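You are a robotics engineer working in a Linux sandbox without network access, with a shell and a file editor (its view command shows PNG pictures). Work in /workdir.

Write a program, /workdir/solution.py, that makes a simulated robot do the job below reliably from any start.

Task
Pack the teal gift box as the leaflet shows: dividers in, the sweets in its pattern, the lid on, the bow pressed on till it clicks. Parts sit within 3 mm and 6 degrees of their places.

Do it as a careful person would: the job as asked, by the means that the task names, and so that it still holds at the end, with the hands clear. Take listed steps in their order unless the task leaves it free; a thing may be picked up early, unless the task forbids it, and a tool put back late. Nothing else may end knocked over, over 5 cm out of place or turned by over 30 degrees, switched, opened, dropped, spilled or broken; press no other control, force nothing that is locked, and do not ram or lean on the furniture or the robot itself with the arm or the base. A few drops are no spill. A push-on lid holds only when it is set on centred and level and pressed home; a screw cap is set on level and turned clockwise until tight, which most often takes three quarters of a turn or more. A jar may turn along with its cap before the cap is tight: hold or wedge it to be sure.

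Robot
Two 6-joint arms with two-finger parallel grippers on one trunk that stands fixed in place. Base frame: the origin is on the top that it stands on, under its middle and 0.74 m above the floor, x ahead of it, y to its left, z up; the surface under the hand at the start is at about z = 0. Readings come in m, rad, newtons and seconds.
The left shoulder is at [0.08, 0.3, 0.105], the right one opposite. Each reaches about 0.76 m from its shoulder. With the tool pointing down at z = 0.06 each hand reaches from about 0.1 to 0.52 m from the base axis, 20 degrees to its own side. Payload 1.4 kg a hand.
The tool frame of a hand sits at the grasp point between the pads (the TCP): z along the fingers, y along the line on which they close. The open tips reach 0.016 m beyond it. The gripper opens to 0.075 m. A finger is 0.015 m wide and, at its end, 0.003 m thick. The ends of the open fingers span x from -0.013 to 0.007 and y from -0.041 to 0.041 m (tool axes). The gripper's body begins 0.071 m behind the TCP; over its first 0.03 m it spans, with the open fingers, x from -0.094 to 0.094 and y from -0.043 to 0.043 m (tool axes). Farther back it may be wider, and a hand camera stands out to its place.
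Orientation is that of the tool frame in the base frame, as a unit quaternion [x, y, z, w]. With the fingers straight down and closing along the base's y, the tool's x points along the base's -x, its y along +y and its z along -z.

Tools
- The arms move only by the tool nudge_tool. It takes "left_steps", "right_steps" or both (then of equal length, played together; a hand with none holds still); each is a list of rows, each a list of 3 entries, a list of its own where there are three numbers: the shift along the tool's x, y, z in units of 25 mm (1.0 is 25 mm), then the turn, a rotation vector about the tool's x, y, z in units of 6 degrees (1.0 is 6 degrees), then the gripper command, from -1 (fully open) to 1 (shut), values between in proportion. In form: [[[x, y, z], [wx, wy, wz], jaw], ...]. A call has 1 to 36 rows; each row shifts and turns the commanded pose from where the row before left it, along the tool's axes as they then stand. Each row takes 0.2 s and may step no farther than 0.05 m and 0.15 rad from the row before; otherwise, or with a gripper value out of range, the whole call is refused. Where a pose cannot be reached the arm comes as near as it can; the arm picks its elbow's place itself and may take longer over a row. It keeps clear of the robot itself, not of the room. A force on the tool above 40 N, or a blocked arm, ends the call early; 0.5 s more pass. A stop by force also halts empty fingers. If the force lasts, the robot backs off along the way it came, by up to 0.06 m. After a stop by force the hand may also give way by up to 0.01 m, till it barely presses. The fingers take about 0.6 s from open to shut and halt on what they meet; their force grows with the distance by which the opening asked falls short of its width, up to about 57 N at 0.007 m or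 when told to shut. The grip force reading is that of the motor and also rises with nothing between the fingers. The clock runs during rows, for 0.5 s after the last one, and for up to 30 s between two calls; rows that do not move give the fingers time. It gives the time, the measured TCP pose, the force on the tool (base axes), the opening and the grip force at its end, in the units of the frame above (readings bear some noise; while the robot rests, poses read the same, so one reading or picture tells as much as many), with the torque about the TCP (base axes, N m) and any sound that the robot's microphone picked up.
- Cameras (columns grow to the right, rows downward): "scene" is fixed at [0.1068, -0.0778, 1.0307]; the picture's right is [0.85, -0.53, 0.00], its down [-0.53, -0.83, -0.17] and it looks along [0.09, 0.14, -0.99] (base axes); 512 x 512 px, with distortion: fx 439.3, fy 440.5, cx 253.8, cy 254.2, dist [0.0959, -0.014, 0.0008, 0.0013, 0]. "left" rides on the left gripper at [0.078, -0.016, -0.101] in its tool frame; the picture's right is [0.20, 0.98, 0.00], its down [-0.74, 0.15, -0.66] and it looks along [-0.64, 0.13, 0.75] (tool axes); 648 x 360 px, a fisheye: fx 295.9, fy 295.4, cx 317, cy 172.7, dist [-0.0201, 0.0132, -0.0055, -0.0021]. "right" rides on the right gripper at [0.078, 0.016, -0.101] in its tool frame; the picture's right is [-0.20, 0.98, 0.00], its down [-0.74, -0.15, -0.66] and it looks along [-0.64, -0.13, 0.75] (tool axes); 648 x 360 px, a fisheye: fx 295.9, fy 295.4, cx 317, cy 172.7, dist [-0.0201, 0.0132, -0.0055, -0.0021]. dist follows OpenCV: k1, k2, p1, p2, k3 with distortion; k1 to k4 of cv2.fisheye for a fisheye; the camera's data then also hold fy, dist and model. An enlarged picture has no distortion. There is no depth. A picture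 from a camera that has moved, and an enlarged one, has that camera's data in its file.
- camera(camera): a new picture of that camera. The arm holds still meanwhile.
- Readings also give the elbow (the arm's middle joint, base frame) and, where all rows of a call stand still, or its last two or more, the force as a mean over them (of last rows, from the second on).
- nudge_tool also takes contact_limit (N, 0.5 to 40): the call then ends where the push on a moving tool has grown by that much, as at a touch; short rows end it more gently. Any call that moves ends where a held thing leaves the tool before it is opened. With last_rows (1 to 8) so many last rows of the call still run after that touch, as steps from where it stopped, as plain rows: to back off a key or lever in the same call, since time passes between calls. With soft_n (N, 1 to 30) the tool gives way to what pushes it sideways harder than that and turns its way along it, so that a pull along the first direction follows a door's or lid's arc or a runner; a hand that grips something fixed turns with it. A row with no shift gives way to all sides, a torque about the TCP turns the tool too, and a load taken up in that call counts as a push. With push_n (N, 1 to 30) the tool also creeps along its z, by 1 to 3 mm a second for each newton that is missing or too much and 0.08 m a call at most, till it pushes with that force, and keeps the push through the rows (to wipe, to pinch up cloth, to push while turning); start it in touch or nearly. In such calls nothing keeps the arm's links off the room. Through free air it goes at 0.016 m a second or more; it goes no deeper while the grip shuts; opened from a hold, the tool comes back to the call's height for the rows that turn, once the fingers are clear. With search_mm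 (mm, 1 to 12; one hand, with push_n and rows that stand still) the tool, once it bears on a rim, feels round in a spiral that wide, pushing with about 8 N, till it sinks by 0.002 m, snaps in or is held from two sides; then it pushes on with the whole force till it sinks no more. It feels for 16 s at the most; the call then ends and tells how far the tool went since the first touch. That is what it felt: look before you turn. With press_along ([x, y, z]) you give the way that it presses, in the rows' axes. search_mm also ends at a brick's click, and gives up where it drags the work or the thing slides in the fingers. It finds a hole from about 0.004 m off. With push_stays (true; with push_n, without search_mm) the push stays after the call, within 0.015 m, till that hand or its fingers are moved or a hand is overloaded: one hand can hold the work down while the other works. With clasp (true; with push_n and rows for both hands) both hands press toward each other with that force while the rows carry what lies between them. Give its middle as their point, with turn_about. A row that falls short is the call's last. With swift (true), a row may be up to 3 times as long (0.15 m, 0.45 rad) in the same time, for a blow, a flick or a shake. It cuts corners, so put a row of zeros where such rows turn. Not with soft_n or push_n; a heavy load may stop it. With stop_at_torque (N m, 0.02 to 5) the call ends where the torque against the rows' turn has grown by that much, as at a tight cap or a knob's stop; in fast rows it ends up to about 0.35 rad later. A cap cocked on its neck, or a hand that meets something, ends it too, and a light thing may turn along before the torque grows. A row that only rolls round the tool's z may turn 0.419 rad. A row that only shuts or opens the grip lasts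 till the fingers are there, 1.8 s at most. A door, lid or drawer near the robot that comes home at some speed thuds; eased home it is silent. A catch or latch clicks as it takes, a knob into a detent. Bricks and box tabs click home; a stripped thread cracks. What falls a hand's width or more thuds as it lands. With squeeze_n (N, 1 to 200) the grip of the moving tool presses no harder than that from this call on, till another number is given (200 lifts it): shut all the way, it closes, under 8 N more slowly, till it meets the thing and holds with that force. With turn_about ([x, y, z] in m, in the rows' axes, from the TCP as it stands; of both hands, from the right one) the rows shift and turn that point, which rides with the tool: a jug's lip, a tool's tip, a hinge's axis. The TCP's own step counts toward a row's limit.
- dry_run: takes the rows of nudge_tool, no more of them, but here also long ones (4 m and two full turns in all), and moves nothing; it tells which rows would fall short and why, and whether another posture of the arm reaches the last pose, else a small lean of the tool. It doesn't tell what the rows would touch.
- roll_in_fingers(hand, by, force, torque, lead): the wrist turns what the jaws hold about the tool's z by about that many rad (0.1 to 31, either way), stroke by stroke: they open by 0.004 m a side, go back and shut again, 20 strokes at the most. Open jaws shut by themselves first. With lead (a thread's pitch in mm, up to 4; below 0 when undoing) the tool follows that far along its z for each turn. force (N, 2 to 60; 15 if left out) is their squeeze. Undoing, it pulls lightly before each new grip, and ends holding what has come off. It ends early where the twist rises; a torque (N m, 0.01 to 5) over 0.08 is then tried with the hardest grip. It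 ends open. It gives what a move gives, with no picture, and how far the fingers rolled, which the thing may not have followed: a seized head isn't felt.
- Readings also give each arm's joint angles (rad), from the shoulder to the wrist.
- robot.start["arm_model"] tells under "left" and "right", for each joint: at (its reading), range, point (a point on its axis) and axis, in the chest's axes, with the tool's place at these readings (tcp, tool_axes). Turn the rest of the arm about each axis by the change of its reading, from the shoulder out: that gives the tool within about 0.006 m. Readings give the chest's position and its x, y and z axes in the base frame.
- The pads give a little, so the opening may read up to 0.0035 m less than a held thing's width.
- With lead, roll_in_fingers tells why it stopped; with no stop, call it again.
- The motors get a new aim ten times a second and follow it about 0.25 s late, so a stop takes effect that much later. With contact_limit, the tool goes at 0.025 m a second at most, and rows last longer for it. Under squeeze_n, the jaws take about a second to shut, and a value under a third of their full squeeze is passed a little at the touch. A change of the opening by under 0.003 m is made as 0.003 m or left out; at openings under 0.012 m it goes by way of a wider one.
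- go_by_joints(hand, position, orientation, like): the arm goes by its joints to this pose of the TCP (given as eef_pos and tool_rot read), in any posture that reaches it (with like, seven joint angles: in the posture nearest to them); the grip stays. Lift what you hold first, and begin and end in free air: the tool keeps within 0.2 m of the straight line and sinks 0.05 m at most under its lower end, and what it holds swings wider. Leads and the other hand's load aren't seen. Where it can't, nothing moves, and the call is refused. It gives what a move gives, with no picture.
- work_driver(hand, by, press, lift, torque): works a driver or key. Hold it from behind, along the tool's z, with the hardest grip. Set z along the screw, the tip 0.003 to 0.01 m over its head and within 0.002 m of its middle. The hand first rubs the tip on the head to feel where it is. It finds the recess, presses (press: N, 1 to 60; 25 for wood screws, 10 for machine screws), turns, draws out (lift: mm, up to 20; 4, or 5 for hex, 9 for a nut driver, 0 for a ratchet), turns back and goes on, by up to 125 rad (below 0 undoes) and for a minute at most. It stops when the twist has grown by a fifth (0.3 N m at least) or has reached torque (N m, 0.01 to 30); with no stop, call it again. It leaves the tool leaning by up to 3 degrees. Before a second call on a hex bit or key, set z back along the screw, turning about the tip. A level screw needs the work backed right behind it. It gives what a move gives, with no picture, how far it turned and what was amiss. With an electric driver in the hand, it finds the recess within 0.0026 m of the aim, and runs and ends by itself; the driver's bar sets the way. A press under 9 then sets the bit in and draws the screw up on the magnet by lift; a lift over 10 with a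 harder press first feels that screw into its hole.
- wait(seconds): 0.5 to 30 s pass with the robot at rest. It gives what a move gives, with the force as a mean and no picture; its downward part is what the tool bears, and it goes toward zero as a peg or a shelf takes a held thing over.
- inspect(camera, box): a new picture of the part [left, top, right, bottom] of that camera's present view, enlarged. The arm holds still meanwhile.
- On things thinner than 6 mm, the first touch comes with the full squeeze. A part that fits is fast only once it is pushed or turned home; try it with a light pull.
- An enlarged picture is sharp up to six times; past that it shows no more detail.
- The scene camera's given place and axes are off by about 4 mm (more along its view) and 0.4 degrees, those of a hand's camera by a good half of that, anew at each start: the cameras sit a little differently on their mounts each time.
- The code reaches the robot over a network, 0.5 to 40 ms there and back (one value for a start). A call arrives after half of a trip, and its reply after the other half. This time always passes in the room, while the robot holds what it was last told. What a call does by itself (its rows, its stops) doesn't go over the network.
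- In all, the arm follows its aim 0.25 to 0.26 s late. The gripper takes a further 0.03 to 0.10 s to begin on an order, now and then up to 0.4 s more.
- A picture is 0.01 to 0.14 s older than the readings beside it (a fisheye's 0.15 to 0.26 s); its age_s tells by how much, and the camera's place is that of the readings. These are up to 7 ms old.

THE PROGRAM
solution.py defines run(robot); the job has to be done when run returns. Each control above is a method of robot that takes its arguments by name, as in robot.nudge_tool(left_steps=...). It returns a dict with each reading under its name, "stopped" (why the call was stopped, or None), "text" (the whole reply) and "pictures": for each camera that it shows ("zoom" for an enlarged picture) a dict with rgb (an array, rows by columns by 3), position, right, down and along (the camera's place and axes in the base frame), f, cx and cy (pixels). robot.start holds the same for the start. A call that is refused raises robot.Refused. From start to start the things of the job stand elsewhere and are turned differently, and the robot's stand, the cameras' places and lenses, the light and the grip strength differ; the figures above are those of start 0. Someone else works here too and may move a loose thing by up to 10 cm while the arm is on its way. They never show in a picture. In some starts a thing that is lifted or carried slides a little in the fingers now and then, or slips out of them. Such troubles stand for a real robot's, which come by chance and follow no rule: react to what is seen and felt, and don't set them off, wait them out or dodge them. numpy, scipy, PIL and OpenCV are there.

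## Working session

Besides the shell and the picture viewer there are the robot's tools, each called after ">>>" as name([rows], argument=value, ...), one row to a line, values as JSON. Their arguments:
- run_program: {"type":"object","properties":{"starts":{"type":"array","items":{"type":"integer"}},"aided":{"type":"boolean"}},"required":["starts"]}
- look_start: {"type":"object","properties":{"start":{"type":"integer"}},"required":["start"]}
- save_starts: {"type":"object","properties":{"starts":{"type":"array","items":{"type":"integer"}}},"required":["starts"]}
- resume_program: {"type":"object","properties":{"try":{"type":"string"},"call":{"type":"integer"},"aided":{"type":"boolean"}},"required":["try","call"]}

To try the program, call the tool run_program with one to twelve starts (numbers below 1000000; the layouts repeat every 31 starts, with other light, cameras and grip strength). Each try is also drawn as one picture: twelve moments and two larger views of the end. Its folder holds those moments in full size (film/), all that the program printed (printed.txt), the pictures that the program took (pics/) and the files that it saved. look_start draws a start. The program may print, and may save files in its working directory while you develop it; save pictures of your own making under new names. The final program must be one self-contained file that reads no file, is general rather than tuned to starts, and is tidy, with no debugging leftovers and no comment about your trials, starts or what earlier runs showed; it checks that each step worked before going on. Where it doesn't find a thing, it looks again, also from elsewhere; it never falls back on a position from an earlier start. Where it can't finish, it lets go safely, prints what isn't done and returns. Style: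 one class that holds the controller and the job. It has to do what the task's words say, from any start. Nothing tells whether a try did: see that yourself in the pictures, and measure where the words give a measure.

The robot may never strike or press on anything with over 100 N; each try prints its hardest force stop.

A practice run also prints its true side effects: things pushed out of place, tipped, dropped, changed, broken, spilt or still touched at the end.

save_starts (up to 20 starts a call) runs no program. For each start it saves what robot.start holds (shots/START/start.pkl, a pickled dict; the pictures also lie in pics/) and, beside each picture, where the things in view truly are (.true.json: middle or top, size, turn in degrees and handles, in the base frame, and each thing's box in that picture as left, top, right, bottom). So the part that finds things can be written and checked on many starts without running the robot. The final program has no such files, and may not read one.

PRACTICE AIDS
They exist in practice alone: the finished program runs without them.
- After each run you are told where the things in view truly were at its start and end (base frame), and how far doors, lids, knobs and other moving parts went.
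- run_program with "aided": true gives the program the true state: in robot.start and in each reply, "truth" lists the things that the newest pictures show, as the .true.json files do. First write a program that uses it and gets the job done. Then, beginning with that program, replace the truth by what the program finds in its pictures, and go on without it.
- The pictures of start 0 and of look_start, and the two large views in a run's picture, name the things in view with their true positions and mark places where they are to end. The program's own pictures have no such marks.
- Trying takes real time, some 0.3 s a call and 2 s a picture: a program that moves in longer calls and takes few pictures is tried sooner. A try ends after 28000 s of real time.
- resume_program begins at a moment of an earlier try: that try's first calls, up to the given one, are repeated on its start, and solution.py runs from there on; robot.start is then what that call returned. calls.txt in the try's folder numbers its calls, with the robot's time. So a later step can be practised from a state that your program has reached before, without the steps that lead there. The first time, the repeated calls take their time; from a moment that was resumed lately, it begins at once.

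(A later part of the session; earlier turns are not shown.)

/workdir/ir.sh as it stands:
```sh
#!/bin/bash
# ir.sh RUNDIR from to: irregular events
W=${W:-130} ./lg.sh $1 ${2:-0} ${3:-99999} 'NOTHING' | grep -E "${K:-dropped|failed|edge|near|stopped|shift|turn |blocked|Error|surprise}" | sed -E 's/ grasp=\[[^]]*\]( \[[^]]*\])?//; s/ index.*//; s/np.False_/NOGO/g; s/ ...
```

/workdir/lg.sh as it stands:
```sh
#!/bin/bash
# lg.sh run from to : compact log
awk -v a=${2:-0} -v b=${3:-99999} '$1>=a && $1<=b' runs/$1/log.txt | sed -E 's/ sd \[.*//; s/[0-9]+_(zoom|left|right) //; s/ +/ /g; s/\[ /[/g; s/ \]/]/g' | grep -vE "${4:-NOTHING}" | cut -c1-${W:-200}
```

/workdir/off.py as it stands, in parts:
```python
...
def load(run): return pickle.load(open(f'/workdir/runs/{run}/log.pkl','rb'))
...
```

```bash
cd /workdir; cat e19.py; cat dev.py | head -80
```

```text
def experiment(p):
    """whole job; one divider and one sweet are let go on their way"""
    rnd=np.random.default_rng(int(p.robot.start['left_eef_pos'][0]*1e5)+1);put=p.put;done=set()
    DROP={rnd.choice(['long','short','short']):(.15,.8),rnd.choice(['chocolate','coconut','pink']):(.15,.7)}
    nth={k:rnd.integers(1,{'long':3,'short':4}.get(k,5)) for k in DROP}
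    def dropping(hand,place):
        if p.kind.name in DROP and p.kind.name not in done and len(p.open_places(p.kind))<=nth[p.kind.name]:
            done.add(p.kind.name)
            goal=p.easiest(hand,p.estimate('box')@place,p.kind.turns[1],inv(p.estimate('part')))[1]@inv(p.estimate('part'))
            p.park(*set(HANDS)-{hand})
            path=p.route(hand,raised(goal,.045));k=max(4,int(len(path)*rnd.uniform(*DROP[p.kind.name])))
            rows=p.rows_for(hand,path[:k]);p.set_jaw(hand,p.opening(hand)+.008)
            for r in rows[-3:]: r[2]=p.arms[hand].jaw
            for a in range(0,len(rows),36): p.reading=p.robot.nudge_tool(**{hand+'_steps':rows[a:a+36]},squeeze_n=200 if a+36>=len(rows) else p.kind.squeeze)
            p.rebase(hand);p.grip(hand,0,squeeze_n=p.kind.squeeze)
            tr=p.robot.camera(camera='scene').get('truth',[]);c=p.tool(hand)[:3,3]
            p.note('dropped',at=c*1e3,inbox=apply(inv(p.estimate('box')),c)*1e3,t=[(np.array(t['centre'])*1e3,t['tilt']) for t in tr if p.kind.name in t['name'] and (t['tilt']>3 or t['centre'][2]>.022)])
            return False
        return put(hand,place)
    p.put=dropping
    fetch=p.fetch;n=[0]
    def counted(*a):
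        n[0]+=1
        if n[0]>27: raise Unfinished('enough')
        return fetch(*a)
    p.fetch=counted
    p.pack()


import pickle,time,traceback
np.set_printoptions(precision=1,suppress=True,linewidth=200)
NOTES=[];LOG=[]
class Rec:
    def __init__(s,robot):
        s._r=robot;s.start=robot.start;s.Refused=robot.Refused;s.calls=[];s.truth={};s._keep('start',{},robot.start)
    def _keep(s,name,k,r):
        t=r.get('text','')
        if 'heard' in t: LOG.append('%d SOUND %s'%(len(s.calls),r.get('heard','?? '+t[t.index('heard'):][:40])))
        d={a:b for a,b in r.items() if a!='pictures'}
        for c,p in r.get('pictures',{}).items(): p['id']='%03d_%s'%(len(s.calls),c)
        d['pictures']={c:{a:b for a,b in p.items() if a!='rgb'} for c,p in r.get('pictures',{}).items()}
        s.calls.append((name,k,d));s.last=r
    def __getattr__(s,name):
        f=getattr(s._r,name)
        def g(**k):
            r=f(**k);s._keep(name,k,r);return r
        return g
def _note(self,tag,**k):
    n=len(self.robot.calls)-1;line=''
    if 'pictures' in k: k['pictures']=[p['id'] for p in k['pictures']]
    if tag=='fit':
        f=k['fit'];d=step_of(inv(k['guess'])@f['pose'])
        line='%s %s share %.2f n %d d %s %s sd %s'%(k['colour'],k['pictures'][0],f['share'],f['count'],d[:3]*1e3,d[3:]/DEG,np.sqrt(np.diag(k['prior']))[:3]*1e3)
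        k['solids']=[s['corners'].astype(np.float32) for s in k['solids']];k['blockers']=[s['corners'].astype(np.float32) for s in k['blockers']]
    else: line=' '.join('%s=%s'%(a,('%s %s'%(b[:3,3]*1e3,rotvec(b)/DEG) if getattr(b,'shape',0)==(4,4) else round(float(b),3) if isinstance(b,(float,np.floating)) else b)) for a,b in k.items())
    k['box']=self.estimate('box') if 'box' in self.anchors else None
    if tag=='check' and 'truth' in self.robot.last:
        tr=self.robot.last['truth'];b=[t for t in tr if 'box' in t['name']]
        if b:
            B=flat(*b[0]['centre'][:2],b[0]['yaw']*DEG)
            if abs(wrap(yaw_of(B)-yaw_of(k['box'])))>2: B=B@flat(0,0,np.pi)
            e=apply(inv(k['box']),self.estimate('part')[:3,3]);L=[apply(inv(B),t['centre']) for t in tr if self.kind.name in t['name']]
            if L: line+=' est %s true %s'%(e*1e3,min(L,key=lambda x:norm(x-e))*1e3)
    NOTES.append((n,tag,k));LOG.append('%d t%.0f %s %s'%(n,self.reading['t'],tag,line))
GiftBoxPacker.note=_note
def run(robot):
    rec=Rec(robot);t=time.time();p=None
    try:
        if 'RESUME' in globals():
            rec.start=pickle.load(open('/workdir/shots/%d/start.pkl'%RESUME,'rb'));p=GiftBoxPacker(rec);p.reading=rec.wait(seconds=.5)
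            for h in HANDS: p.rebase(h);p.set_jaw(h,p.opening(h));p.arms[h].aside=abs(p.reading[h+'_eef_pos'][1])>.36 and p.reading[h+'_eef_pos'][0]<.2
        p=p or GiftBoxPacker(rec);(experiment if 'experiment' in globals() else GiftBoxPacker.pack)(p)
    except Exception: print(traceback.format_exc()[-120:]);LOG.append(traceback.format_exc())
    if type(robot).__name__!='Fake':
        pickle.dump((rec.calls,NOTES,p and p.state),open('log.pkl','wb'));open('log.txt','w').write('\n'.join(LOG)+'\n')
    print('real %.0f s cpu %.0f'%(time.time()-t,time.process_time()))
    return p
```

```bash
cd /workdir; K='plan|check|dropped|failed|edge|stopped|lie|turn' W=170 ./ir.sh 039_start211 440 1100 | cut -c1-150 | head -90; grep -n "check" runs/039_start211/log.txt | sed -E 's/ +/ /g' | cut -c1-150 | sed -n 8,45p
```

```text
481 plan kind=coconut hand=right cost=0.2 source=[252. -274. 4.] [0. 0. 15.]
521 check
528 plan kind=coconut hand=right cost=0.311 source=[256.1 -198.1 4.] [0. 0. 30.]
565 check
571 plan kind=coconut hand=left cost=0.164 source=[280.2 -11.6 0.] [0. 0. -28.4]
577 plan kind=coconut hand=left cost=2.105 source=[280.2 -11.6 0.] [0. 0. -13.4]
583 failed 
601 plan kind=coconut hand=left cost=1.196 source=[246.5 -214. 4.] [0. 0. -75.]
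651 check
655 check
655 plan kind=coconut hand=left cost=0.751 source=[292.4 191.5 4.6] [-0. 0. -44.]
690 check
690 plan kind=pink hand=right cost=0.652 source=[312.3 -269.3 4.] [0. 0. 0.]
724 check
728 check
728 plan kind=pink hand=left cost=0.516 source=[338.2 105.1 4.7] [-0. -0. -89.5]
762 check
762 plan kind=pink hand=left cost=0.425 source=[296.3 -88.8 4.] [0. 0. -60.]
789 check
793 check
793 plan kind=pink hand=left cost=0.147 source=[291.7 145.2 4.1] [-0. 0. -44.2]
830 check
830 plan kind=pink hand=right cost=0.655 source=[307. -209. 4.] [0. 0. 15.]
835 lie upright=0.758 best=0.548
866 check
866 plan kind=pink hand=right cost=0.542 source=[301.5 -149. 4.] [0. 0. 30.]
906 check
914 check
919 check
924 check
929 check
934 check
939 check
943 check
943 plan kind=coconut hand=left cost=0.178 source=[244.2 102. 3.8] [-0.1 0. -89.3]
952 stopped in row 3 (left hand): the held thing left the tool; the commanded pose is now the measured one text=['stopped in row 3 (left hand): the he
958 check
962 check
962 plan kind=coconut hand=right cost=3.084 source=[244.1 102.5 3.7] [-0. 0. 60.7]
995 check
1000 check
1000 plan kind=coconut hand=right cost=2.69 source=[247.1 101.8 3.4] [-0. 0. 120.5]
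1039 check
1044 check
1052 check
1057 check
1062 check
1067 check
1072 check
1077 check
1077 plan kind=lid hand=left cost=3.769 source=[472. 85. 0.] [0. 0. 0.]
245:310 t600 check miss=[-0. 0.8 0. ] tilt=0.037 est [-70.5 -46.2 5. ] true [-70.7 -46.6 20. ]
274:344 t664 check miss=[-1. 1.2 0. ] tilt=0.041 est [ 69.5 -45.8 5. ] true [ 69.4 -46.5 20. ]
309:386 t746 check miss=[1. 1. 0.5] tilt=0.031 est [-22.5 48. 5.5] true [-22.3 47.8 20. ]
370:521 t1033 check miss=[-1.6 0.5 0.7] tilt=0.048 est [68.9 0.5 5.7] true [69.1 0.6 20. ]
404:565 t1121 check miss=[-1.9 0.5 0.3] tilt=0.033 est [ 21.6 -46.5 5.3] true [ 21.4 -46.8 20. ]
467:651 t1276 check miss=[2.5 4.5 0.7] tilt=0.032 est [-68. 4.5 5.7] true [-67.9 5.2 20. ]
471:655 t1284 check miss=[3.1 4.7 0.5] tilt=0.033 est [-67.4 4.7 5.5] true [-67.9 5.2 20. ]
499:690 t1327 check miss=[1. 0.1 0.3] tilt=0.036 est [-69.5 0.1 5.3] true [-70. 0.2 20. ]
527:724 t1392 check miss=[-4.4 1.7 0.6] tilt=0.042 est [19.1 48.7 5.6] true [211.1 2.3 19. ]
531:728 t1396 check miss=[-4.4 1.9 0.9] tilt=0.037 est [19.1 48.9 5.9] true [211.1 2.3 19. ]
558:762 t1454 check miss=[0.8 1.2 0.2] tilt=0.043 est [24.3 48.2 5.2] true [211.1 2.3 19. ]
582:789 t1500 check miss=[1.8 1.8 0.3] tilt=0.051 est [-21.7 1.8 5.3] true [-22. 1.4 20. ]
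586:793 t1508 check miss=[1.7 1.6 0.4] tilt=0.052 est [-21.8 1.6 5.4] true [-22. 1.4 20. ]
617:830 t1551 check miss=[0.7 0.6 0.3] tilt=0.045 est [-22.8 0.6 5.3] true [-23. 0.4 20. ]
647:866 t1615 check miss=[-0.5 1.6 0.5] tilt=0.051 est [23. 1.6 5.5] true [-23. 0.4 20. ]
681:906 t1672 check miss=[-1.4 0.1 0.3] tilt=0.045 est [-24.9 -46.9 5.3] true [-23.8 -47.6 20. ]
687:914 t1697 check miss=[-1.2 -0.2 0.3] tilt=0.04 est [-24.7 -47.2 5.3] true [-23.8 -47.6 20. ]
691:919 t1704 check miss=[-0.1 1.5 0.3] tilt=0.038 est [23.4 1.5 5.3] true [-23. 0.4 20. ]
695:924 t1711 check miss=[1. 0.5 0.3] tilt=0.038 est [-22.5 0.5 5.3] true [-23. 0.4 20. ]
699:929 t1719 check miss=[0.8 1.2 0.2] tilt=0.043 est [24.3 48.2 5.2] true [-23. 0.4 20. ]
703:934 t1727 check miss=[ 0.9 -0.1 0.3] tilt=0.038 est [-69.6 -0.1 5.3] true [-69. -0.8 20. ]
707:939 t1734 check miss=[-3.1 -0.7 0.2] tilt=0.047 est [ 20.4 -47.7 5.2] true [ 20.2 -47.4 20. ]
711:943 t1741 check miss=[-3.3 -0.8 0.5] tilt=0.048 est [ 20.2 -47.8 5.5] true [ 20.2 -47.4 20. ]
724:958 t1762 check miss=[-3.7 -1.1 0.2] tilt=0.032 est [ 19.8 -48.1 5.2] true [ 19.2 -48.3 20. ]
728:962 t1771 check miss=[-4.1 -1.2 0.4] tilt=0.033 est [ 19.4 -48.2 5.4] true [ 19.2 -48.3 20. ]
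754:995 t1831 check miss=[-2.6 2.2 0. ] tilt=0.028 est [ 20.9 -44.8 5. ] true [ 21.2 -45.4 20. ]
758:1000 t1841 check miss=[-2.5 1.6 0.2] tilt=0.029 est [ 21. -45.4 5.2] true [ 21.2 -45.4 20. ]
788:1039 t1892 check miss=[-2.1 1.7 0.1] tilt=0.027 est [ 21.4 -45.3 5.1] true [ 21.2 -45.4 20. ]
792:1044 t1902 check miss=[-2. 1.8 0.1] tilt=0.027 est [ 21.5 -45.2 5.1] true [ 21.2 -45.4 20. ]
796:1052 t1929 check miss=[-2.1 0.1 0.3] tilt=0.032 est [68.4 0.1 5.3] true [68. -0.2 20. ]
800:1057 t1937 check miss=[0.8 0.1 0.3] tilt=0.027 est [-22.7 47.1 5.3] true [-23.2 47.4 20. ]
804:1062 t1945 check miss=[-1.5 0.2 0. ] tilt=0.033 est [ 69. -46.8 5. ] true [ 69.2 -47.2 20. ]
808:1067 t1954 check miss=[ 0.4 -0.8 0.1] tilt=0.026 est [-70.1 -47.8 5.1] true [-69.8 -47.8 20. ]
812:1072 t1962 check miss=[-1.2 -1.5 0.3] tilt=0.029 est [69.3 45.5 5.3] true [69.8 45.8 20. ]
816:1077 t1971 check miss=[-0.2 -1. 0.1] tilt=0.029 est [-70.7 46. 5.1] true [-70.2 46.2 20. ]
860:1123 t2040 check miss=[-0.6 0.2 1. ] tilt=0.147
887:1153 t2098 check miss=[-0.7 0.1 0.3] tilt=0.494
```

```bash
cd /workdir; K='plan|check|dropped|failed|edge|stopped|lie|turn|down|shift' W=150 ./ir.sh 039_start46 100 420 | cut -c1-150 | head -60; cat src/f_robot.py
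```

```text
101 down
106 check
106 plan kind=short hand=left cost=0.164 source=[220.2 435.8 8.] [0. 0. 102.4]
112 down
126 down
131 check
131 plan kind=short hand=left cost=0.192 source=[288.4 450.4 8.] [0. 0. 102.7]
140 down
160 down
165 check
165 plan kind=short hand=left cost=0.15 source=[254.3 443.3 8.] [0. 0. 102.5]
174 down
179 dropped at=[277.6 284.8 96.3] inbox=[103. -15.1 96.4] t=[(([269., 338., 9.]), 180)]
181 failed 
189 plan kind=short hand=left cost=0.09 source=[275.7 331.3 8.] [0. 0. 40.7]
193 lie upright=0.904 best=0.413
202 down
218 down
230 down
267 down
273 failed 
282 plan kind=short hand=left cost=0.291 source=[280.4 331.5 8.] [0. 0. 39.9]
286 lie upright=0.902 best=0.403
295 down
323 down
363 failed 
372 shift hand=left cost=0.01 box=[278.8 183.5 -0.] [0. -0. 84.3] home=[250.5 170.5 0.] [0. 0. 87.]
396 plan kind=short hand=left cost=0.094 source=[281.9 330.6 8.] [0. 0. 39.3]
400 lie upright=0.893 best=0.946
403 lie upright=0.793 best=0.421
412 down


# ---------------------------------------------------------------- the controller and the job

HANDS = ("left", "right")
FULL_OPENING = 0.075
CELL_OPENING = 35.5
CRAMPED = 8
DEAD_BAND = np.array([6.5, 10.3, 7.5, 7.5, 6.3, 6.3]) * 1e-3
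DITHER = np.array([9, 12, -11, 7.5, 5, 9]) * 1e-3
STIFFNESS = np.array([80, 80, 80, 10, 10, 10])
ASIDE = {"left": [(135, 0.26), (0, 0.13)], "right": [(42, 0.12), (-90, 0.12)]}
TOUR = [(0.09, 0.14, -10), (0.18, 0.12, 40), (0.19, 0.14, -20), (0.31, 0.1, 0), (0.32, -0.08, -10), (0.3, -0.08, -110),
        (0.23, -0.21, -115), (0.22, -0.23, -30), (0.19, -0.03, -15), (0.11, -0.15, -25)]
LEAST_SHARE = {"dark": 0.4, "trim": 0.35}
SLOTS = {"left": slice(0, 30), "right": slice(30, 60), "scene": slice(60, 66),
         "box": slice(66, 72), "part": slice(72, 78)}
ARM_ERRORS = np.array([[0.03, 0.02, 0.02, 0.03, 0.03, 0.035],
                       [0.0, 0.03, 0.03, 0.15, 0.15, 0.15],
                       [0.001, 0.001, 0.0015, 0.006, 0.006, 0.0],
                       [0.0012, 0.0012, 0.0012, 0.007, 0.007, 0.005],
                       [0.002, 0.002, 0.002, 0.005, 0.005, 0.005]])
OFFSET, SAG, BASE, LOCAL, MOUNT = range(5)


def nearer_hand(T):
    return "left" if T[1, 3] > 0 else "right"


class Unfinished(Exception):
    """The job cannot be finished."""


class GiftBoxPacker:
    """Moves the arms, keeps track of where things truly are, and packs the box.

    The arms are not where they read. One Kalman filter therefore estimates each arm's errors
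    (joint offsets, sag, its base, a rest that holds near the last look only, its camera's mount)
    together with the scene camera, the box and the part that is being worked on.
    """

    def __init__(self, robot):
        self.robot, self.reading = robot, robot.start
        chest = pose(self.reading["chest position"], np.array(self.reading["chest axes"]).T)
        self.arms = {}
        for hand in HANDS:
            self.arms[hand] = arm = SimpleNamespace(
                chain=make_chain(self.reading["arm_model"][hand], chest), jaw=-1.0, aside=False, shallow=0.0,
                mount=inv(self.read_pose(hand)) @ given_pose(self.reading["pictures"][hand]))
            self.rebase(hand)
            arm.looked_from = arm.aim
        self.posts = np.array([(0, 0)] + [arm.chain["points"][0, :2] for arm in self.arms.values()])
        self.start_filter()
        self.kind, self.holder, self.giver, self.origin, self.clicked = STEPS[0], None, None, None, False
        self.box_home, self.homes, self.vacant, self.mirages, self.lost, self.upset = None, [], [], [], [], False
        self.share, self.random = 0.0, np.random.default_rng(0)
        self.views, self.looks, self.packed, self.failures, self.faults = [], 0, [], [], []

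    # ------------------------------------------------------------ where things are

    def start_filter(self):
        self.state, self.anchors = np.zeros(78), {}
        self.covariance = np.diag(np.r_[np.tile(ARM_ERRORS.ravel(), 2), np.zeros(18)] ** 2)
        self.assume("scene", given_pose(self.robot.start["pictures"]["scene"]), spread((4, 4, 8), 0.4))
        self.assume("box", np.eye(4), spread(1, 1))
        self.assume("part", np.eye(4), spread(1, 1))

    def read_pose(self, hand):
        turn = Rotation.from_quat(self.reading[hand + "_tool_rot"]).as_matrix()
        return pose(self.reading[hand + "_eef_pos"], turn)

    def read_angles(self, hand):
        coarse = np.array(self.reading[hand + "_joint angles"])[JOINTS]
        fine = solve_angles(self.arms[hand].chain, self.read_pose(hand), coarse)
        return coarse if fine is None else fine

    def opening(self, hand):
        return self.reading[hand + "_opening"]

    def kinship(self, hand, angles):
        """How much of the error that the last look found still holds at these joint angles."""
        return np.exp(-(norm(angles - self.arms[hand].looked_from) / 0.9) ** 2)

    def tool(self, hand, angles=None, state=None):
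        """The true pose of the tool at these joint readings (the present ones if left out)."""
        chain = self.arms[hand].chain
        angles = self.read_angles(hand) if angles is None else angles
        errors = (self.state if state is None else state)[SLOTS[hand]].reshape(5, 6)
        T, points, axes = forward(chain, angles)
        lever = -np.cross(axes, apply(T, (-0.03, 0, -0.08)) - points)[:, 2]
        T = forward(chain, angles + errors[OFFSET] + errors[SAG] * lever)[0]
        foot = pose(chain["points"][0])
        return moved(stepped(foot, errors[BASE]) @ inv(foot) @ T, errors[LOCAL] * self.kinship(hand, angles))

    def mount(self, hand, state=None):
        errors = (self.state if state is None else state)[SLOTS[hand]].reshape(5, 6)
        return stepped(self.arms[hand].mount, errors[MOUNT])

    def estimate(self, slot, state=None):
        """The pose of the scene camera, the box or the part; a held part's is in its tool's frame."""
        return stepped(self.anchors[slot], (self.state if state is None else state)[SLOTS[slot]])

    def camera(self, name, angles=None, state=None):
        if name == "scene":
            return self.estimate("scene", state)
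        return self.tool(name, angles, state) @ self.mount(name, state)

    def assume(self, slot, T, covariance):
        """Starts the estimate of a pose anew."""
        index = SLOTS[slot]
        self.anchors[slot], self.state[index] = T, 0
        self.covariance[index], self.covariance[:, index] = 0, 0
        self.covariance[index, index] = covariance

    def doubt(self, slot, covariance):
        self.covariance[SLOTS[slot], SLOTS[slot]] += covariance

    def angles_for(self, hand, goal):
        """Joint readings at which the tool is truly at the goal, or None if that is out of reach."""
        chain = self.arms[hand].chain
        angles = solve_angles(chain, goal)
        for _ in range(3):
            if joint_room(chain, angles) < -0.15:
                return None
            aim = forward(chain, angles)[0] @ inv(self.tool(hand, angles)) @ goal
            angles = solve_angles(chain, aim, angles)
        return angles if joint_room(chain, angles) > 0.025 else None

    # ------------------------------------------------------------ looking

    def picture(self, name, box=None):
        reply = self.robot.camera(camera=name) if box is None else self.robot.inspect(camera=name, box=box)
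        picture = dict(reply["pictures"][name if box is None else "zoom"])
        picture["cx"], picture["cy"] = picture["cx"] - 0.5, picture["cy"] - 0.5
        if name in HANDS:
            self.carry_errors_over(name)
        picture["camera"] = self.camera(name)
        return picture

    def enlarged(self, name, point, radius):
        """An enlarged picture of what lies within this radius of a point in the base frame."""
        lens = self.robot.start["pictures"][name]
        size = np.array(lens["rgb"].shape[1::-1])
        local = apply(inv(self.camera(name)), point)
        half = int(np.clip(lens["f"] * radius / norm(local), size[0] / 12, size[1] / 2))
        middle = np.clip(project(lens, local), half, size - half).astype(int)
        return self.picture(name, np.r_[middle - half, middle + half].tolist())

    def carry_errors_over(self, hand):
        """Lets the local part of an arm's error fade with the way gone since its last look."""
        angles = self.read_angles(hand)
        if np.array_equal(angles, self.arms[hand].looked_from):
            return
        kept = self.kinship(hand, angles)
        index = slice(SLOTS[hand].start + 6 * LOCAL, SLOTS[hand].start + 6 * LOCAL + 6)
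        self.state[index] *= kept
        self.covariance[index] *= kept
        self.covariance[:, index] *= kept
        self.covariance[index, index] += (1 - kept ** 2) * np.diag(ARM_ERRORS[LOCAL] ** 2) + spread(0.6, 0.15)
        self.arms[hand].looked_from = angles

    def arm_shapes(self, hand):
        """Rough solids round an arm and its hand, in the base frame."""
        T, joints, _ = forward(self.arms[hand].chain, self.read_angles(hand))
        cube = np.array(list(itertools.product((-0.038, 0.038), repeat=3)))
        return ([solid(np.r_[a + cube, b + cube]) for a, b in zip(joints, joints[1:])]
                + placed(T, finger_shapes(self.opening(hand), 10) + PALM + CAMERA_HOUSING))

    def blockers(self, name):
        """What of the robot hides a camera's view, in that camera's frame."""
        if name == "scene":
            return placed(inv(self.camera(name)), POLE + self.arm_shapes("left") + self.arm_shapes("right"))
        shapes = placed(inv(self.mount(name)), finger_shapes(self.opening(name), 1.5) + PALM)
        if self.giver:
            shapes += placed(inv(self.camera(name)) @ self.tool(self.giver), finger_shapes(self.opening(self.giver), 3))
        return shapes

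    def forecast(self, seen):
        """The pose seen(state), its slopes along the state, and its covariance."""
        guess = seen(self.state)
        slopes = np.column_stack([step_of(inv(guess) @ seen(self.state + 1e-5 * e))
                                  for e in np.eye(len(self.state))]) / 1e-5
        return guess, slopes, slopes @ self.covariance @ slopes.T + spread(0.01, 0.005)

    def measure(self, seen, pictures, solids, colour, blockers, slot=None, slack=None):
        """Fits solids whose pose in the camera is seen(state), and takes a good fit into the filter.

        The thing in the slot may have been displaced within slack; that is believed if it fits clearly better.
        """
        (guess, slopes, prior), least = self.forecast(seen), LEAST_SHARE.get(colour, 0.45)
        if colour == "trim":
            solids = plain_lines(solids, inv(guess)[:3, 3])
        fit = fit_outline(pictures, solids, colour, guess, 2 * prior, blockers)
        if slack is not None and fit.share < 0.9:
            wider = prior + slopes[:, SLOTS[slot]] @ slack @ slopes[:, SLOTS[slot]].T
            other = fit_outline(pictures, solids, colour, guess, 2 * wider, blockers)
            if other.share > max(fit.share, least) + 0.1:
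                self.note("displaced", slot=slot, share=fit.share)  #dev
                self.doubt(slot, slack)
                fit, prior = other, wider
        self.note("fit", fit=vars(fit), guess=guess, prior=prior, colour=colour, pictures=pictures, solids=solids, blockers=blockers)  #dev
        self.share = fit.share
        if fit.share < least or fit.count < 15:
            return False
        noise = np.linalg.inv(fit.information + 1e-6 * np.linalg.inv(prior))
        innovation = step_of(inv(guess) @ fit.pose)
        innovation += noise @ np.linalg.solve(2 * prior, innovation)
        weights = np.linalg.inv(prior + noise + spread(0.15, 0.1))
        if innovation @ weights @ innovation > 60:
            self.note("surprise", value=innovation @ weights @ innovation)  #dev
            return False
        target = stepped(guess, prior @ weights @ innovation)
        for _ in range(2):
            miss = step_of(inv(seen(self.state)) @ target)
            self.state += self.covariance @ slopes.T @ np.linalg.solve(prior, miss)
        self.covariance -= self.covariance @ slopes.T @ weights @ slopes @ self.covariance
        return True

    def in_camera(self, name, slot, angles=None, state=None):
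        """The pose of the box or the part in a camera's frame."""
        if slot == "part" and self.holder == name:
            return inv(self.mount(name, state)) @ self.estimate(slot, state)
        return inv(self.camera(name, angles, state)) @ self.estimate(slot, state)

    def sight(self, name, pictures, slot, solids, colour, in_box=(), slack=None):
        """Measures the box or the part in pictures that this camera has just taken.

        Solids that stand in the box, given in its frame, are known to hide what is behind them,
        and to leave no edge where a divider is seen against them.
        """
        angles = self.read_angles(name) if name in HANDS else None
        blockers = self.blockers(name) + placed(self.in_camera(name, "box"), in_box)
        if slot == "box" and self.holder == name:
            blockers += placed(self.in_camera(name, "part"), self.kind.shape)
        if slot == "part" and self.kind.slender:
            blockers += veils(placed(self.in_camera(name, "box"), self.contents()))
        return self.measure(lambda state: self.in_camera(name, slot, angles, state),
                            pictures, solids, colour, blockers, slot, slack)

    def sight_fingers(self, hand, picture):
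        """Finds how the camera sits on its hand from the outline of the fingers."""
        return self.measure(lambda state: inv(self.mount(hand, state)), [picture],
                            finger_shapes(self.opening(hand)), "dark",
                            placed(inv(self.mount(hand)), PALM))

    # ------------------------------------------------------------ moving

    def rebase(self, hand):
        """Takes the present reading for the commanded pose."""
        arm = self.arms[hand]
        arm.aim = self.read_angles(hand)
        arm.command = forward(arm.chain, arm.aim)[0]

    def play(self, paths, **options):
        """Plays joint paths, given by hand, as rows; tells whether they ran to their end."""
        rows = {hand: self.rows_for(hand, path) for hand, path in paths.items()}
        count = max(len(steps) for steps in rows.values())
        for hand, steps in rows.items():
            steps += [[[0, 0, 0], [0, 0, 0], self.arms[hand].jaw]] * (count - len(steps))
        for first in range(0, count, 36):
            self.reading = self.robot.nudge_tool(
                **{hand + "_steps": steps[first:first + 36] for hand, steps in rows.items()}, **options)
            self.clicked |= any(sound in self.reading["text"] for sound in ("snap", "click"))
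            if self.reading["stopped"] or "out of reach" in self.reading["text"]:
                self.note("stopped", why=self.reading["stopped"], text=[l for l in self.reading["text"].split("\n") if ": [" not in l and len(l) > 30])  #dev
                for hand in paths:
                    self.rebase(hand)
                return False
        return True

    def rows_for(self, hand, path):
        arm, rows = self.arms[hand], []
        for angles in np.clip(path, arm.chain["range"][:, 0] + 0.01, arm.chain["range"][:, 1] - 0.01):
            step = gap(forward(arm.chain, angles)[0], arm.command)
            parts = int(max(norm(step[:3]) / 0.04, norm(step[3:]) / 0.125, np.abs(angles - arm.aim).max() / 0.25)) + 1
            for between in np.linspace(arm.aim, angles, parts + 1)[1:]:
                T = forward(arm.chain, between)[0]
                step = step_of(inv(arm.command) @ T)
                rows.append([(step[:3] / 0.025).tolist(), (step[3:] / (6 * DEG)).tolist(), arm.jaw])
                arm.command = T
            arm.aim = angles
        return rows

    def sweep(self, hand, start, end, pace):
        """A joint path that swings the tool about the arm's foot and keeps what it holds level."""
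        chain = self.arms[hand].chain
        A, B = forward(chain, start)[0], forward(chain, end)[0]
        foot, swing = chain["points"][0], (end[0] - start[0]) * chain["axes"][0, 2]
        turn = swing + (end[5] - start[5]) * chain["axes"][5, 2]
        turn += wrap(yaw_of(B @ inv(A)) - turn)
        tip = rotvec(inv(A) @ pose(turn=-turn * UP) @ B)
        reach = apply(pose(turn=-swing * UP), B[:3, 3] - foot) + foot - A[:3, 3]
        length = norm(reach) + abs(swing) * norm(B[:2, 3] - foot[:2])
        count = int(max(length / pace, (abs(turn) + norm(tip)) / 0.09)) + 2
        path = [start]
        for share in 0.5 - 0.5 * np.cos(np.linspace(0, np.pi, count + 1)[1:]):
            position = apply(pose(foot, share * swing * UP), A[:3, 3] + share * reach - foot)
            goal = pose(position, (pose(turn=share * turn * UP) @ A @ pose(turn=share * tip))[:3, :3])
            angles = solve_angles(chain, goal, path[-1])
            path.append(angles if joint_room(chain, angles) > 0.02 else start + share * (end - start))
        return path[1:-1] + [end]

    def line(self, hand, start, end, pace):
        """A straight path, commanded ahead by each joint's friction so that it stays straight."""
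        chain = self.arms[hand].chain
        A, B = forward(chain, start)[0], forward(chain, end)[0]
        step = gap(B, A)
        path, last = [], start
        for share in np.linspace(0, 1, int(max(norm(step[:3]) / pace, norm(step[3:]) / 0.1)) + 2)[1:]:
            angles = solve_angles(chain, moved(A, share * step), last)
            last = start + share * (end - start) if angles is None else angles
            path.append(last + np.clip(2 * (last - start), -DEAD_BAND, DEAD_BAND))
        return path + path[-1:]

    def overhead(self, hand, T, height):
        """Joint angles for this pose lifted to a height, drawn toward the arm's foot if need be."""
        inward = unit(np.r_[self.arms[hand].chain["points"][0, :2] - T[:2, 3], 0])
        for pull in np.arange(0, 0.2, 0.01):
            angles = self.angles_for(hand, moved(T, UP * max(0, height - T[2, 3]) + pull * inward))
            if angles is not None:
                return angles
        return self.arms[hand].aim

    def folded(self, hand, swing, radius):
        """The pose of a tool at this radius from its arm's foot, swung outward by so many degrees."""
        foot = self.arms[hand].chain["points"][0]
        yaw = np.sign(foot[1]) * swing * DEG
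        return pointing_down((foot[0] + radius * np.cos(yaw), foot[1] + radius * np.sin(yaw), 0.11), yaw)

    def route(self, hand, goal, aside=False):
        """The joint path to a goal, by way of a clear height unless it is close by.

        An arm swings aside and back folded in, which keeps it within the table's bounds.
        """
        arm, end = self.arms[hand], self.angles_for(hand, goal)
        if end is None:
            return None
        here = self.tool(hand, arm.aim)
        step = gap(goal, here)
        stops = [arm.aim, end]
        if norm(step[:2]) > 0.05 or norm(step[3:]) > 0.3:
            between = [here, self.folded(hand, 20, 0.13), goal] if aside != arm.aside else [here, goal]
            stops[1:1] = [self.overhead(hand, T, self.kind.travel * MM) for T in between]
        arm.aside = aside
        return [angles for a, b in zip(stops, stops[1:]) if np.abs(a - b).max() > 1e-3
                for angles in self.sweep(hand, a, b, 0.024)] + [end]

    def go(self, hand, goal):
        """Moves to a goal and shakes the joints, ever less, so that they rest free of friction."""
        self.park(*set(HANDS) - {hand, self.giver})
        path = None if goal is None else self.route(hand, goal)
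        if path is None:
            return False
        end = path.pop()
        shakes = [end + DITHER * size * (-1) ** k for k, size in enumerate(np.linspace(2.1, 0.7, 7))]
        self.play({hand: path + shakes + [end] * 3})
        self.rebase(hand)
        return norm(gap(goal, self.tool(hand))[:3]) < 0.01

    def glide(self, hand, goal):
        """Moves in a straight line, as out of a tight place."""
        end = self.angles_for(hand, goal)
        return end is not None and self.play({hand: self.line(hand, self.arms[hand].aim, end, 0.006) + [end]})

    def lower(self, hand, goal, pace):
        """Glides down to a goal, creeps on while friction holds the arm back, and eases off; gives how high it ends."""
        arm, end = self.arms[hand], self.angles_for(hand, goal)
        if end is not None and self.play({hand: self.line(hand, arm.aim, end, pace)}):
            for _ in range(3):
                self.note("creep", miss=gap(goal, self.tool(hand))[:3] * 1e3)  #dev
                if not 0.7 * MM < gap(self.tool(hand), goal)[2] < 7 * MM:
                    break
                self.play({hand: [arm.aim + 0.7 * (end - self.read_angles(hand))] * 2})
            self.play({hand: [self.read_angles(hand)]})
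        return gap(self.tool(hand), goal)[2]

    def set_jaw(self, hand, opening):
        self.arms[hand].jaw = float(np.clip(1 - 2 * opening / FULL_OPENING, -1, 1))

    def grip(self, hand, opening, **options):
        self.set_jaw(hand, opening)
        self.play({hand: [self.arms[hand].aim] * 2}, **options)

    def facing(self, hand, point):
        """The yaw from the arm's foot toward a point."""
        way = point[:2] - self.arms[hand].chain["points"][0, :2]
        return np.arctan2(way[1], way[0])

    def press(self, hand, force):
        """Pushes down with the fingertips and eases off; each joint is commanded as far ahead as it will yield."""
        rest = self.arms[hand].aim
        T, points, axes = forward(self.arms[hand].chain, rest)
        ahead = -force * jacobian(T @ pose((0, 0, FINGER_TIP)), points, axes)[2] / STIFFNESS
        if self.play({hand: [rest + share * ahead for share in (0.2, 0.4, 0.6, 0.8, 1, 1)]}):
            self.note("pushing", F=self.reading[hand + "_force"], drift=gap(self.read_pose(hand), T) * np.r_[[1e3] * 3, [57.3] * 3])  #dev
            self.play({hand: [rest + share * ahead for share in (0.7, 0.4, 0.1, 0)]})

    def park(self, *hands, stance=0):
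        """Takes these arms clear of the work: an empty one aside, a laden one back over its source."""
        paths = {}
        for hand in hands:
            laden = hand == self.holder
            goal = raised(self.tool(hand, self.origin), 0.05) if laden else self.folded(hand, *ASIDE[hand][stance])
            if norm(gap(goal, self.tool(hand))[:3]) > 0.025:
                paths[hand] = self.route(hand, goal, not laden) or [self.arms[hand].aim]
        if paths:
            self.play(paths)
```

```bash
cd /workdir; cat ev.py; cat > t80.py <<'E'
import sys,pickle,numpy as np
np.set_printoptions(precision=1,suppress=True,linewidth=200)
for r in sys.argv[1:]:
    calls,notes,_=pickle.load(open(f'runs/{r}/log.pkl','rb'))
    last=None;lasts={}
    for n,(name,k,d) in enumerate(calls):
        b=[t for t in d.get('truth',[]) if 'box' in t['name']]
        if b:
            c=np.r_[np.array(b[0]['centre'][:2])*1e3,b[0]['yaw']]
            if last is None or np.abs(c-last).max()>1.5: print(r,n,c);last=c
E
python t80.py 039_start211 039_start203 039_start38 039_start41 039_start62; ./lg.sh 039_start211 565 590 'fit|creep' | cut -c1-160
```

```text
import pickle,sys,glob,numpy as np
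for d in sorted(glob.glob('/workdir/runs/%s_start*'%sys.argv[1]),key=lambda d:int(d.split('start')[1])):
    calls=pickle.load(open(d+'/log.pkl','rb'))[0]
    T=[c[2]['truth'] for c in calls if 'truth' in c[2] and any('box' in t['name'] for t in c[2]['truth'])]
    tr=max(T[-12:][::-1],key=len);b=[t for t in tr if 'box' in t['name']][0];a=np.radians(b['yaw']);R=np.array([[np.cos(a),np.sin(a)],[-np.sin(a),np.cos(a)]])
    out=[]
    for t in tr:
        e=R@(np.array(t['centre'][:2])-b['centre'][:2])*1e3
        if 'sweet' in t['name']: out.append(np.hypot((e[0])%47-23.5,(e[1]+23.5)%47-23.5) if abs(e[0])<95 and abs(e[1])<72 else 99)
    print(d.split('start')[1],'%d:'%len(out),' '.join('%.1f'%x for x in sorted(out)[::-1][:4]),end=' | ')
print()
039_start211 0 [285. 126.  92.]
039_start211 381 [287. 126.  92.]
039_start211 646 [288. 124.  91.]
039_start211 719 [291. 124.  91.]
039_start211 990 [291. 126.  91.]
039_start203 0 [183.  46. 169.]
039_start203 182 [183.  41. 170.]
039_start203 352 [182.  43. 170.]
039_start203 465 [182.  41. 169.]
039_start38 0 [228. 124.  77.]
039_start38 121 [229. 126.  77.]
039_start38 296 [227. 126.  77.]
039_start38 758 [229. 127.  77.]
039_start41 0 [208. 238. -93.]
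039_start62 0 [160.  69.  81.]
039_start62 71 [161.  71.  81.]
565 t1121 flavour ok=True rgb=[96.2 84.7 60.6 104.] m=0.018
565 t1121 check miss=[-1.9 0.5 0.3] tilt=0.033 est [21.6 -46.5 5.3] true [21.4 -46.8 20.]
571 t1142 cells share=[0, 0, 0, 0, 0]
571 t1142 search name=coconut looks=4 found=[]
571 t1142 plan kind=coconut hand=left cost=0.164 grasp=[-0. 0. 31.8] [0. 180. 0.] source=[280.2 -11.6 0.] [0. 0. -28.4] index=[-70.5 0.]
577 t1152 cells share=[0, 0, 0, 0, 0]
577 t1152 search name=coconut looks=4 found=[]
577 t1152 plan kind=coconut hand=left cost=2.105 grasp=[-0. 0. 31.8] [0. 180. 0.] source=[280.2 -11.6 0.] [0. 0. -13.4] index=[-70.5 0.]
583 t1164 cells share=[0, 0, 0, 0, 0]
583 t1164 search name=coconut looks=4 found=[]
583 t1164 failed 
587 t1168 cells share=[0, 0, 0, 0, False]
```

```bash
cd /workdir; ./lg.sh 039_start211 625 655 'fit|flavour' | cut -c1-170; ./lg.sh 039_start211 705 728 'fit|flavour' | cut -c1-170
```

```text
627 t1243 settle miss=[0.4 0.5 -1.3 0.3 0.1 -0.] error=0.948
628 t1245 creep miss=[0.3 -1.1 4.8]
629 t1246 down miss=[1.6 -0.7 4.6] part=[246.4 -213.7 4.1] [0.3 -0.2 -74.9] F=[0.6, -1.5, 0.2]
630 t1248 grip opening=26.2 F=5.2 held=[-1.8 0. -1.] [0. -0.1 0.]
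640 t1263 settle miss=[-0.1 0.7 0.9 0.1 -0.1 0.3] error=0.871
640 t1263 held held=[9.6 -0.1 26.9] [-0. -153.2 0.] opening=26.2
641 t1266 creep miss=[-2.6 1.4 -2.5]
642 t1267 creep miss=[-2.6 1.3 -2.4]
643 t1268 creep miss=[-2.7 1.2 -2.3]
645 t1270 down miss=[-2.5 2.3 -2.1] F=[3.1, 1.3, 1.4]
651 t1276 check miss=[2.5 4.5 0.7] tilt=0.032 est [-68. 4.5 5.7] true [-67.9 5.2 20.]
655 t1284 check miss=[3.1 4.7 0.5] tilt=0.033 est [-67.4 4.7 5.5] true [-67.9 5.2 20.]
655 t1284 plan kind=coconut hand=left cost=0.751 grasp=[-0.2 0. 32.1] [-0. -170. -0.] source=[292.4 191.5 4.6] [-0. 0. -44.] index=-1
709 t1376 settle miss=[2.3 1.8 1.4 0.4 -0.2 0.2] error=3.219
713 t1379 settle miss=[0.4 -0.1 -1.2 0. 0.1 -0.2] error=0.618
713 t1379 held held=[10.5 0. 30.9] [0. -160.8 0.1] opening=26.6
714 t1382 creep miss=[-1.2 -1.6 -2.4]
715 t1383 creep miss=[-1.5 -1.5 -1.6]
716 t1384 creep miss=[-1.6 -1.4 -1.5]
718 t1386 down miss=[-2.5 -2.7 -1.7] F=[-4.2, -4.4, -1.4]
724 t1392 check miss=[-4.4 1.7 0.6] tilt=0.042 est [19.1 48.7 5.6] true [211.1 2.3 19.]
728 t1396 check miss=[-4.4 1.9 0.9] tilt=0.037 est [19.1 48.9 5.9] true [211.1 2.3 19.]
728 t1396 plan kind=pink hand=left cost=0.516 grasp=[-0. 0. 31.8] [0. 180. 0.] source=[338.2 105.1 4.7] [-0. -0. -89.5] index=-1
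```

```bash
cd /workdir; cat off.py; cat src/b_fit.py | sed -n 1,222p | grep -nE "^def |\"\"\"" ; grep -l "lie upright" runs/03[6-9]*/log.txt | head -30
```

```text
import pickle,cv2,sys,json,glob,numpy as np
from mont import *
exec(open('/workdir/solution.py').read())
class Fake:
    replay=1
    class Refused(Exception): pass
    def __init__(s,start): s.start=start
def packer(i): return GiftBoxPacker(Rec(Fake(pickle.load(open(f'/workdir/shots/{i}/start.pkl','rb')))))
def load(run): return pickle.load(open(f'/workdir/runs/{run}/log.pkl','rb'))
def picfile(run,calls,id):
    ids=['%03d_%s'%(i,c) for i,x in enumerate(calls) for c in sorted(x[2]['pictures'])]
    fs=sorted(glob.glob(f'/workdir/runs/{run}/pics/*.png'),key=lambda f:(int(f.split('/')[-1].split('_')[0]),f))
    assert len(fs)==len(ids),(len(fs),len(ids))
    return fs[ids.index(id)]
def pic(run,calls,id,shift=True):
    n,c=id.split('_');p=dict(calls[int(n)][2]['pictures'][c]);p['rgb']=cv2.imread(picfile(run,calls,id))[...,::-1].copy()
    if shift: p['cx']-=.5;p['cy']-=.5
    return p
def overlay(p,T,solids,blockers=(),im=None,col=(0,255,0),s=1):
    if im is None: im=cv2.resize(bright(p['rgb'][...,::-1]),None,fx=s,fy=s,interpolation=cv2.INTER_CUBIC)
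    P,N=outline(p,T,solids,blockers)
    for u in project(p,apply(T,P)): cv2.circle(im,tuple(np.round(((u+.5)*s-.5)*16).astype(int).tolist()),14,col,-1,cv2.LINE_AA,4)
    return im
def showfits(run,ns,name='a',cols=3,size=640,which=-1):
    calls,notes,_=load(run);ims={}
    for n,tag,k in notes:
        if tag=='fit' and n in ns:
            id=k['pictures'][which];p=pic(run,calls,id);S=[solid(c) for c in k['solids']];B=[solid(c) for c in k['blockers']]
            im=overlay(p,k['guess'],S,B,ims.get(id),(255,80,0));ims[id]=overlay(p,k['fit']['pose'],S,B,im)
    for id,im in ims.items(): cv2.putText(im,id,(5,20),0,.7,(255,255,255),2)
    mont(list(ims.values()),name,cols,size)
def showpics(run,ns,name='a',cols=3,size=640):
    ims=[];calls=load(run)[0]
    for n in ns:
        for c in calls[n][2]['pictures']:
            im=bright(cv2.imread(picfile(run,calls,'%03d_%s'%(n,c))));cv2.putText(im,str(n),(5,20),0,.7,(255,255,255),2);ims.append(im)
    mont(ims,name,cols,size)
def jpic(run,id):
    p=json.load(open(f'/workdir/runs/{run}/pics/{id}.json'));p['rgb']=cv2.imread(f'/workdir/runs/{run}/pics/{id}.png')[...,::-1].copy();p['cx']-=.5;p['cy']-=.5;return p
def getfit(run,n,colour=None,i=-1):
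    calls,notes,_=load(run);k=[k for m,tag,k in notes if m==n and tag=='fit' and colour in(None,k['colour'])][i]
    return k,[pic(run,calls,id) for id in k['pictures']],[solid(c) for c in k['solids']],[solid(c) for c in k['blockers']]
def zoomfit(run,n,colour=None,s=3,i=-1,T=None,S=None):
    k,P,S0,B=getfit(run,n,colour,i);p=P[-1];T=k['fit']['pose'] if T is None else T;S=S or S0
    im=overlay(p,T,S,B,s=s);u=project(p,apply(T,outline(p,T,S,B)[0]))
    if not len(u): return im
    c=(u.min(0)+u.max(0))/2;h=max(np.ptp(u,axis=0).max()/2+15,40)
    return cv2.getRectSubPix(im,(int(2*h*s),)*2,tuple((c*s).tolist()))
5:def tint(picture, name):
6:    """A map that is above zero where the picture has this colour."""
36:def find_edges(picture, colour, pixels, normals, reach):
37:    """Per point, the offset along its normal at which the colour ends (nan where it does not)."""
68:def find_borders(picture, pixels, normals, reach):
69:    """Like find_edges for a thing of any colour: the nearest sharp step with a smooth outside."""
84:def find_lines(picture, pixels, normals, reach):
85:    """Like find_edges for the middle of the nearest thin line that is yellower than both its sides."""
99:def plain_lines(lines, eye):
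100:    """Those of a lid's lines that are not seen from straight above, where they all but vanish."""
108:def spread(shift, turn):
109:    """Covariance of a pose from its deviations in mm and degrees (one or three of each)."""
113:def step_of(T):
117:def stepped(T, step):
121:def pixel_slopes(picture, T, points, normals):
122:    """How far each point moves along its normal for each small step of the pose T."""
128:def fit_outline(pictures, solids, colour, guess, covariance, blockers=()):
129:    """Pose of solids in the frame of a camera, from the edges of their colour in its pictures."""
138:def refine_outline(pictures, solids, colour, guess, covariance, blockers, T):
139:    """Draws the pose T to the nearest edges. Distances are in pixels of the first picture, the widest."""
174:def search_outline(picture, solids, colour, guess, covariance, blockers=(), tries=3000):
175:    """The score and pose, among those that the covariance allows, whose outline suits the picture best."""
203:def search_lengthwise(picture, solids, colour, T, expected, deviation, blockers):
204:    """The pose T of a thin plate, slid along its x to where it covers most of its colour.
207:    """
runs/036_start201/log.txt
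runs/036_start33/log.txt
runs/036_start38/log.txt
runs/037_start201/log.txt
runs/037_start38/log.txt
runs/037_start41/log.txt
runs/037_start53/log.txt
runs/039_start203/log.txt
runs/039_start211/log.txt
runs/039_start38/log.txt
runs/039_start41/log.txt
runs/039_start46/log.txt
runs/039_start62/log.txt
```

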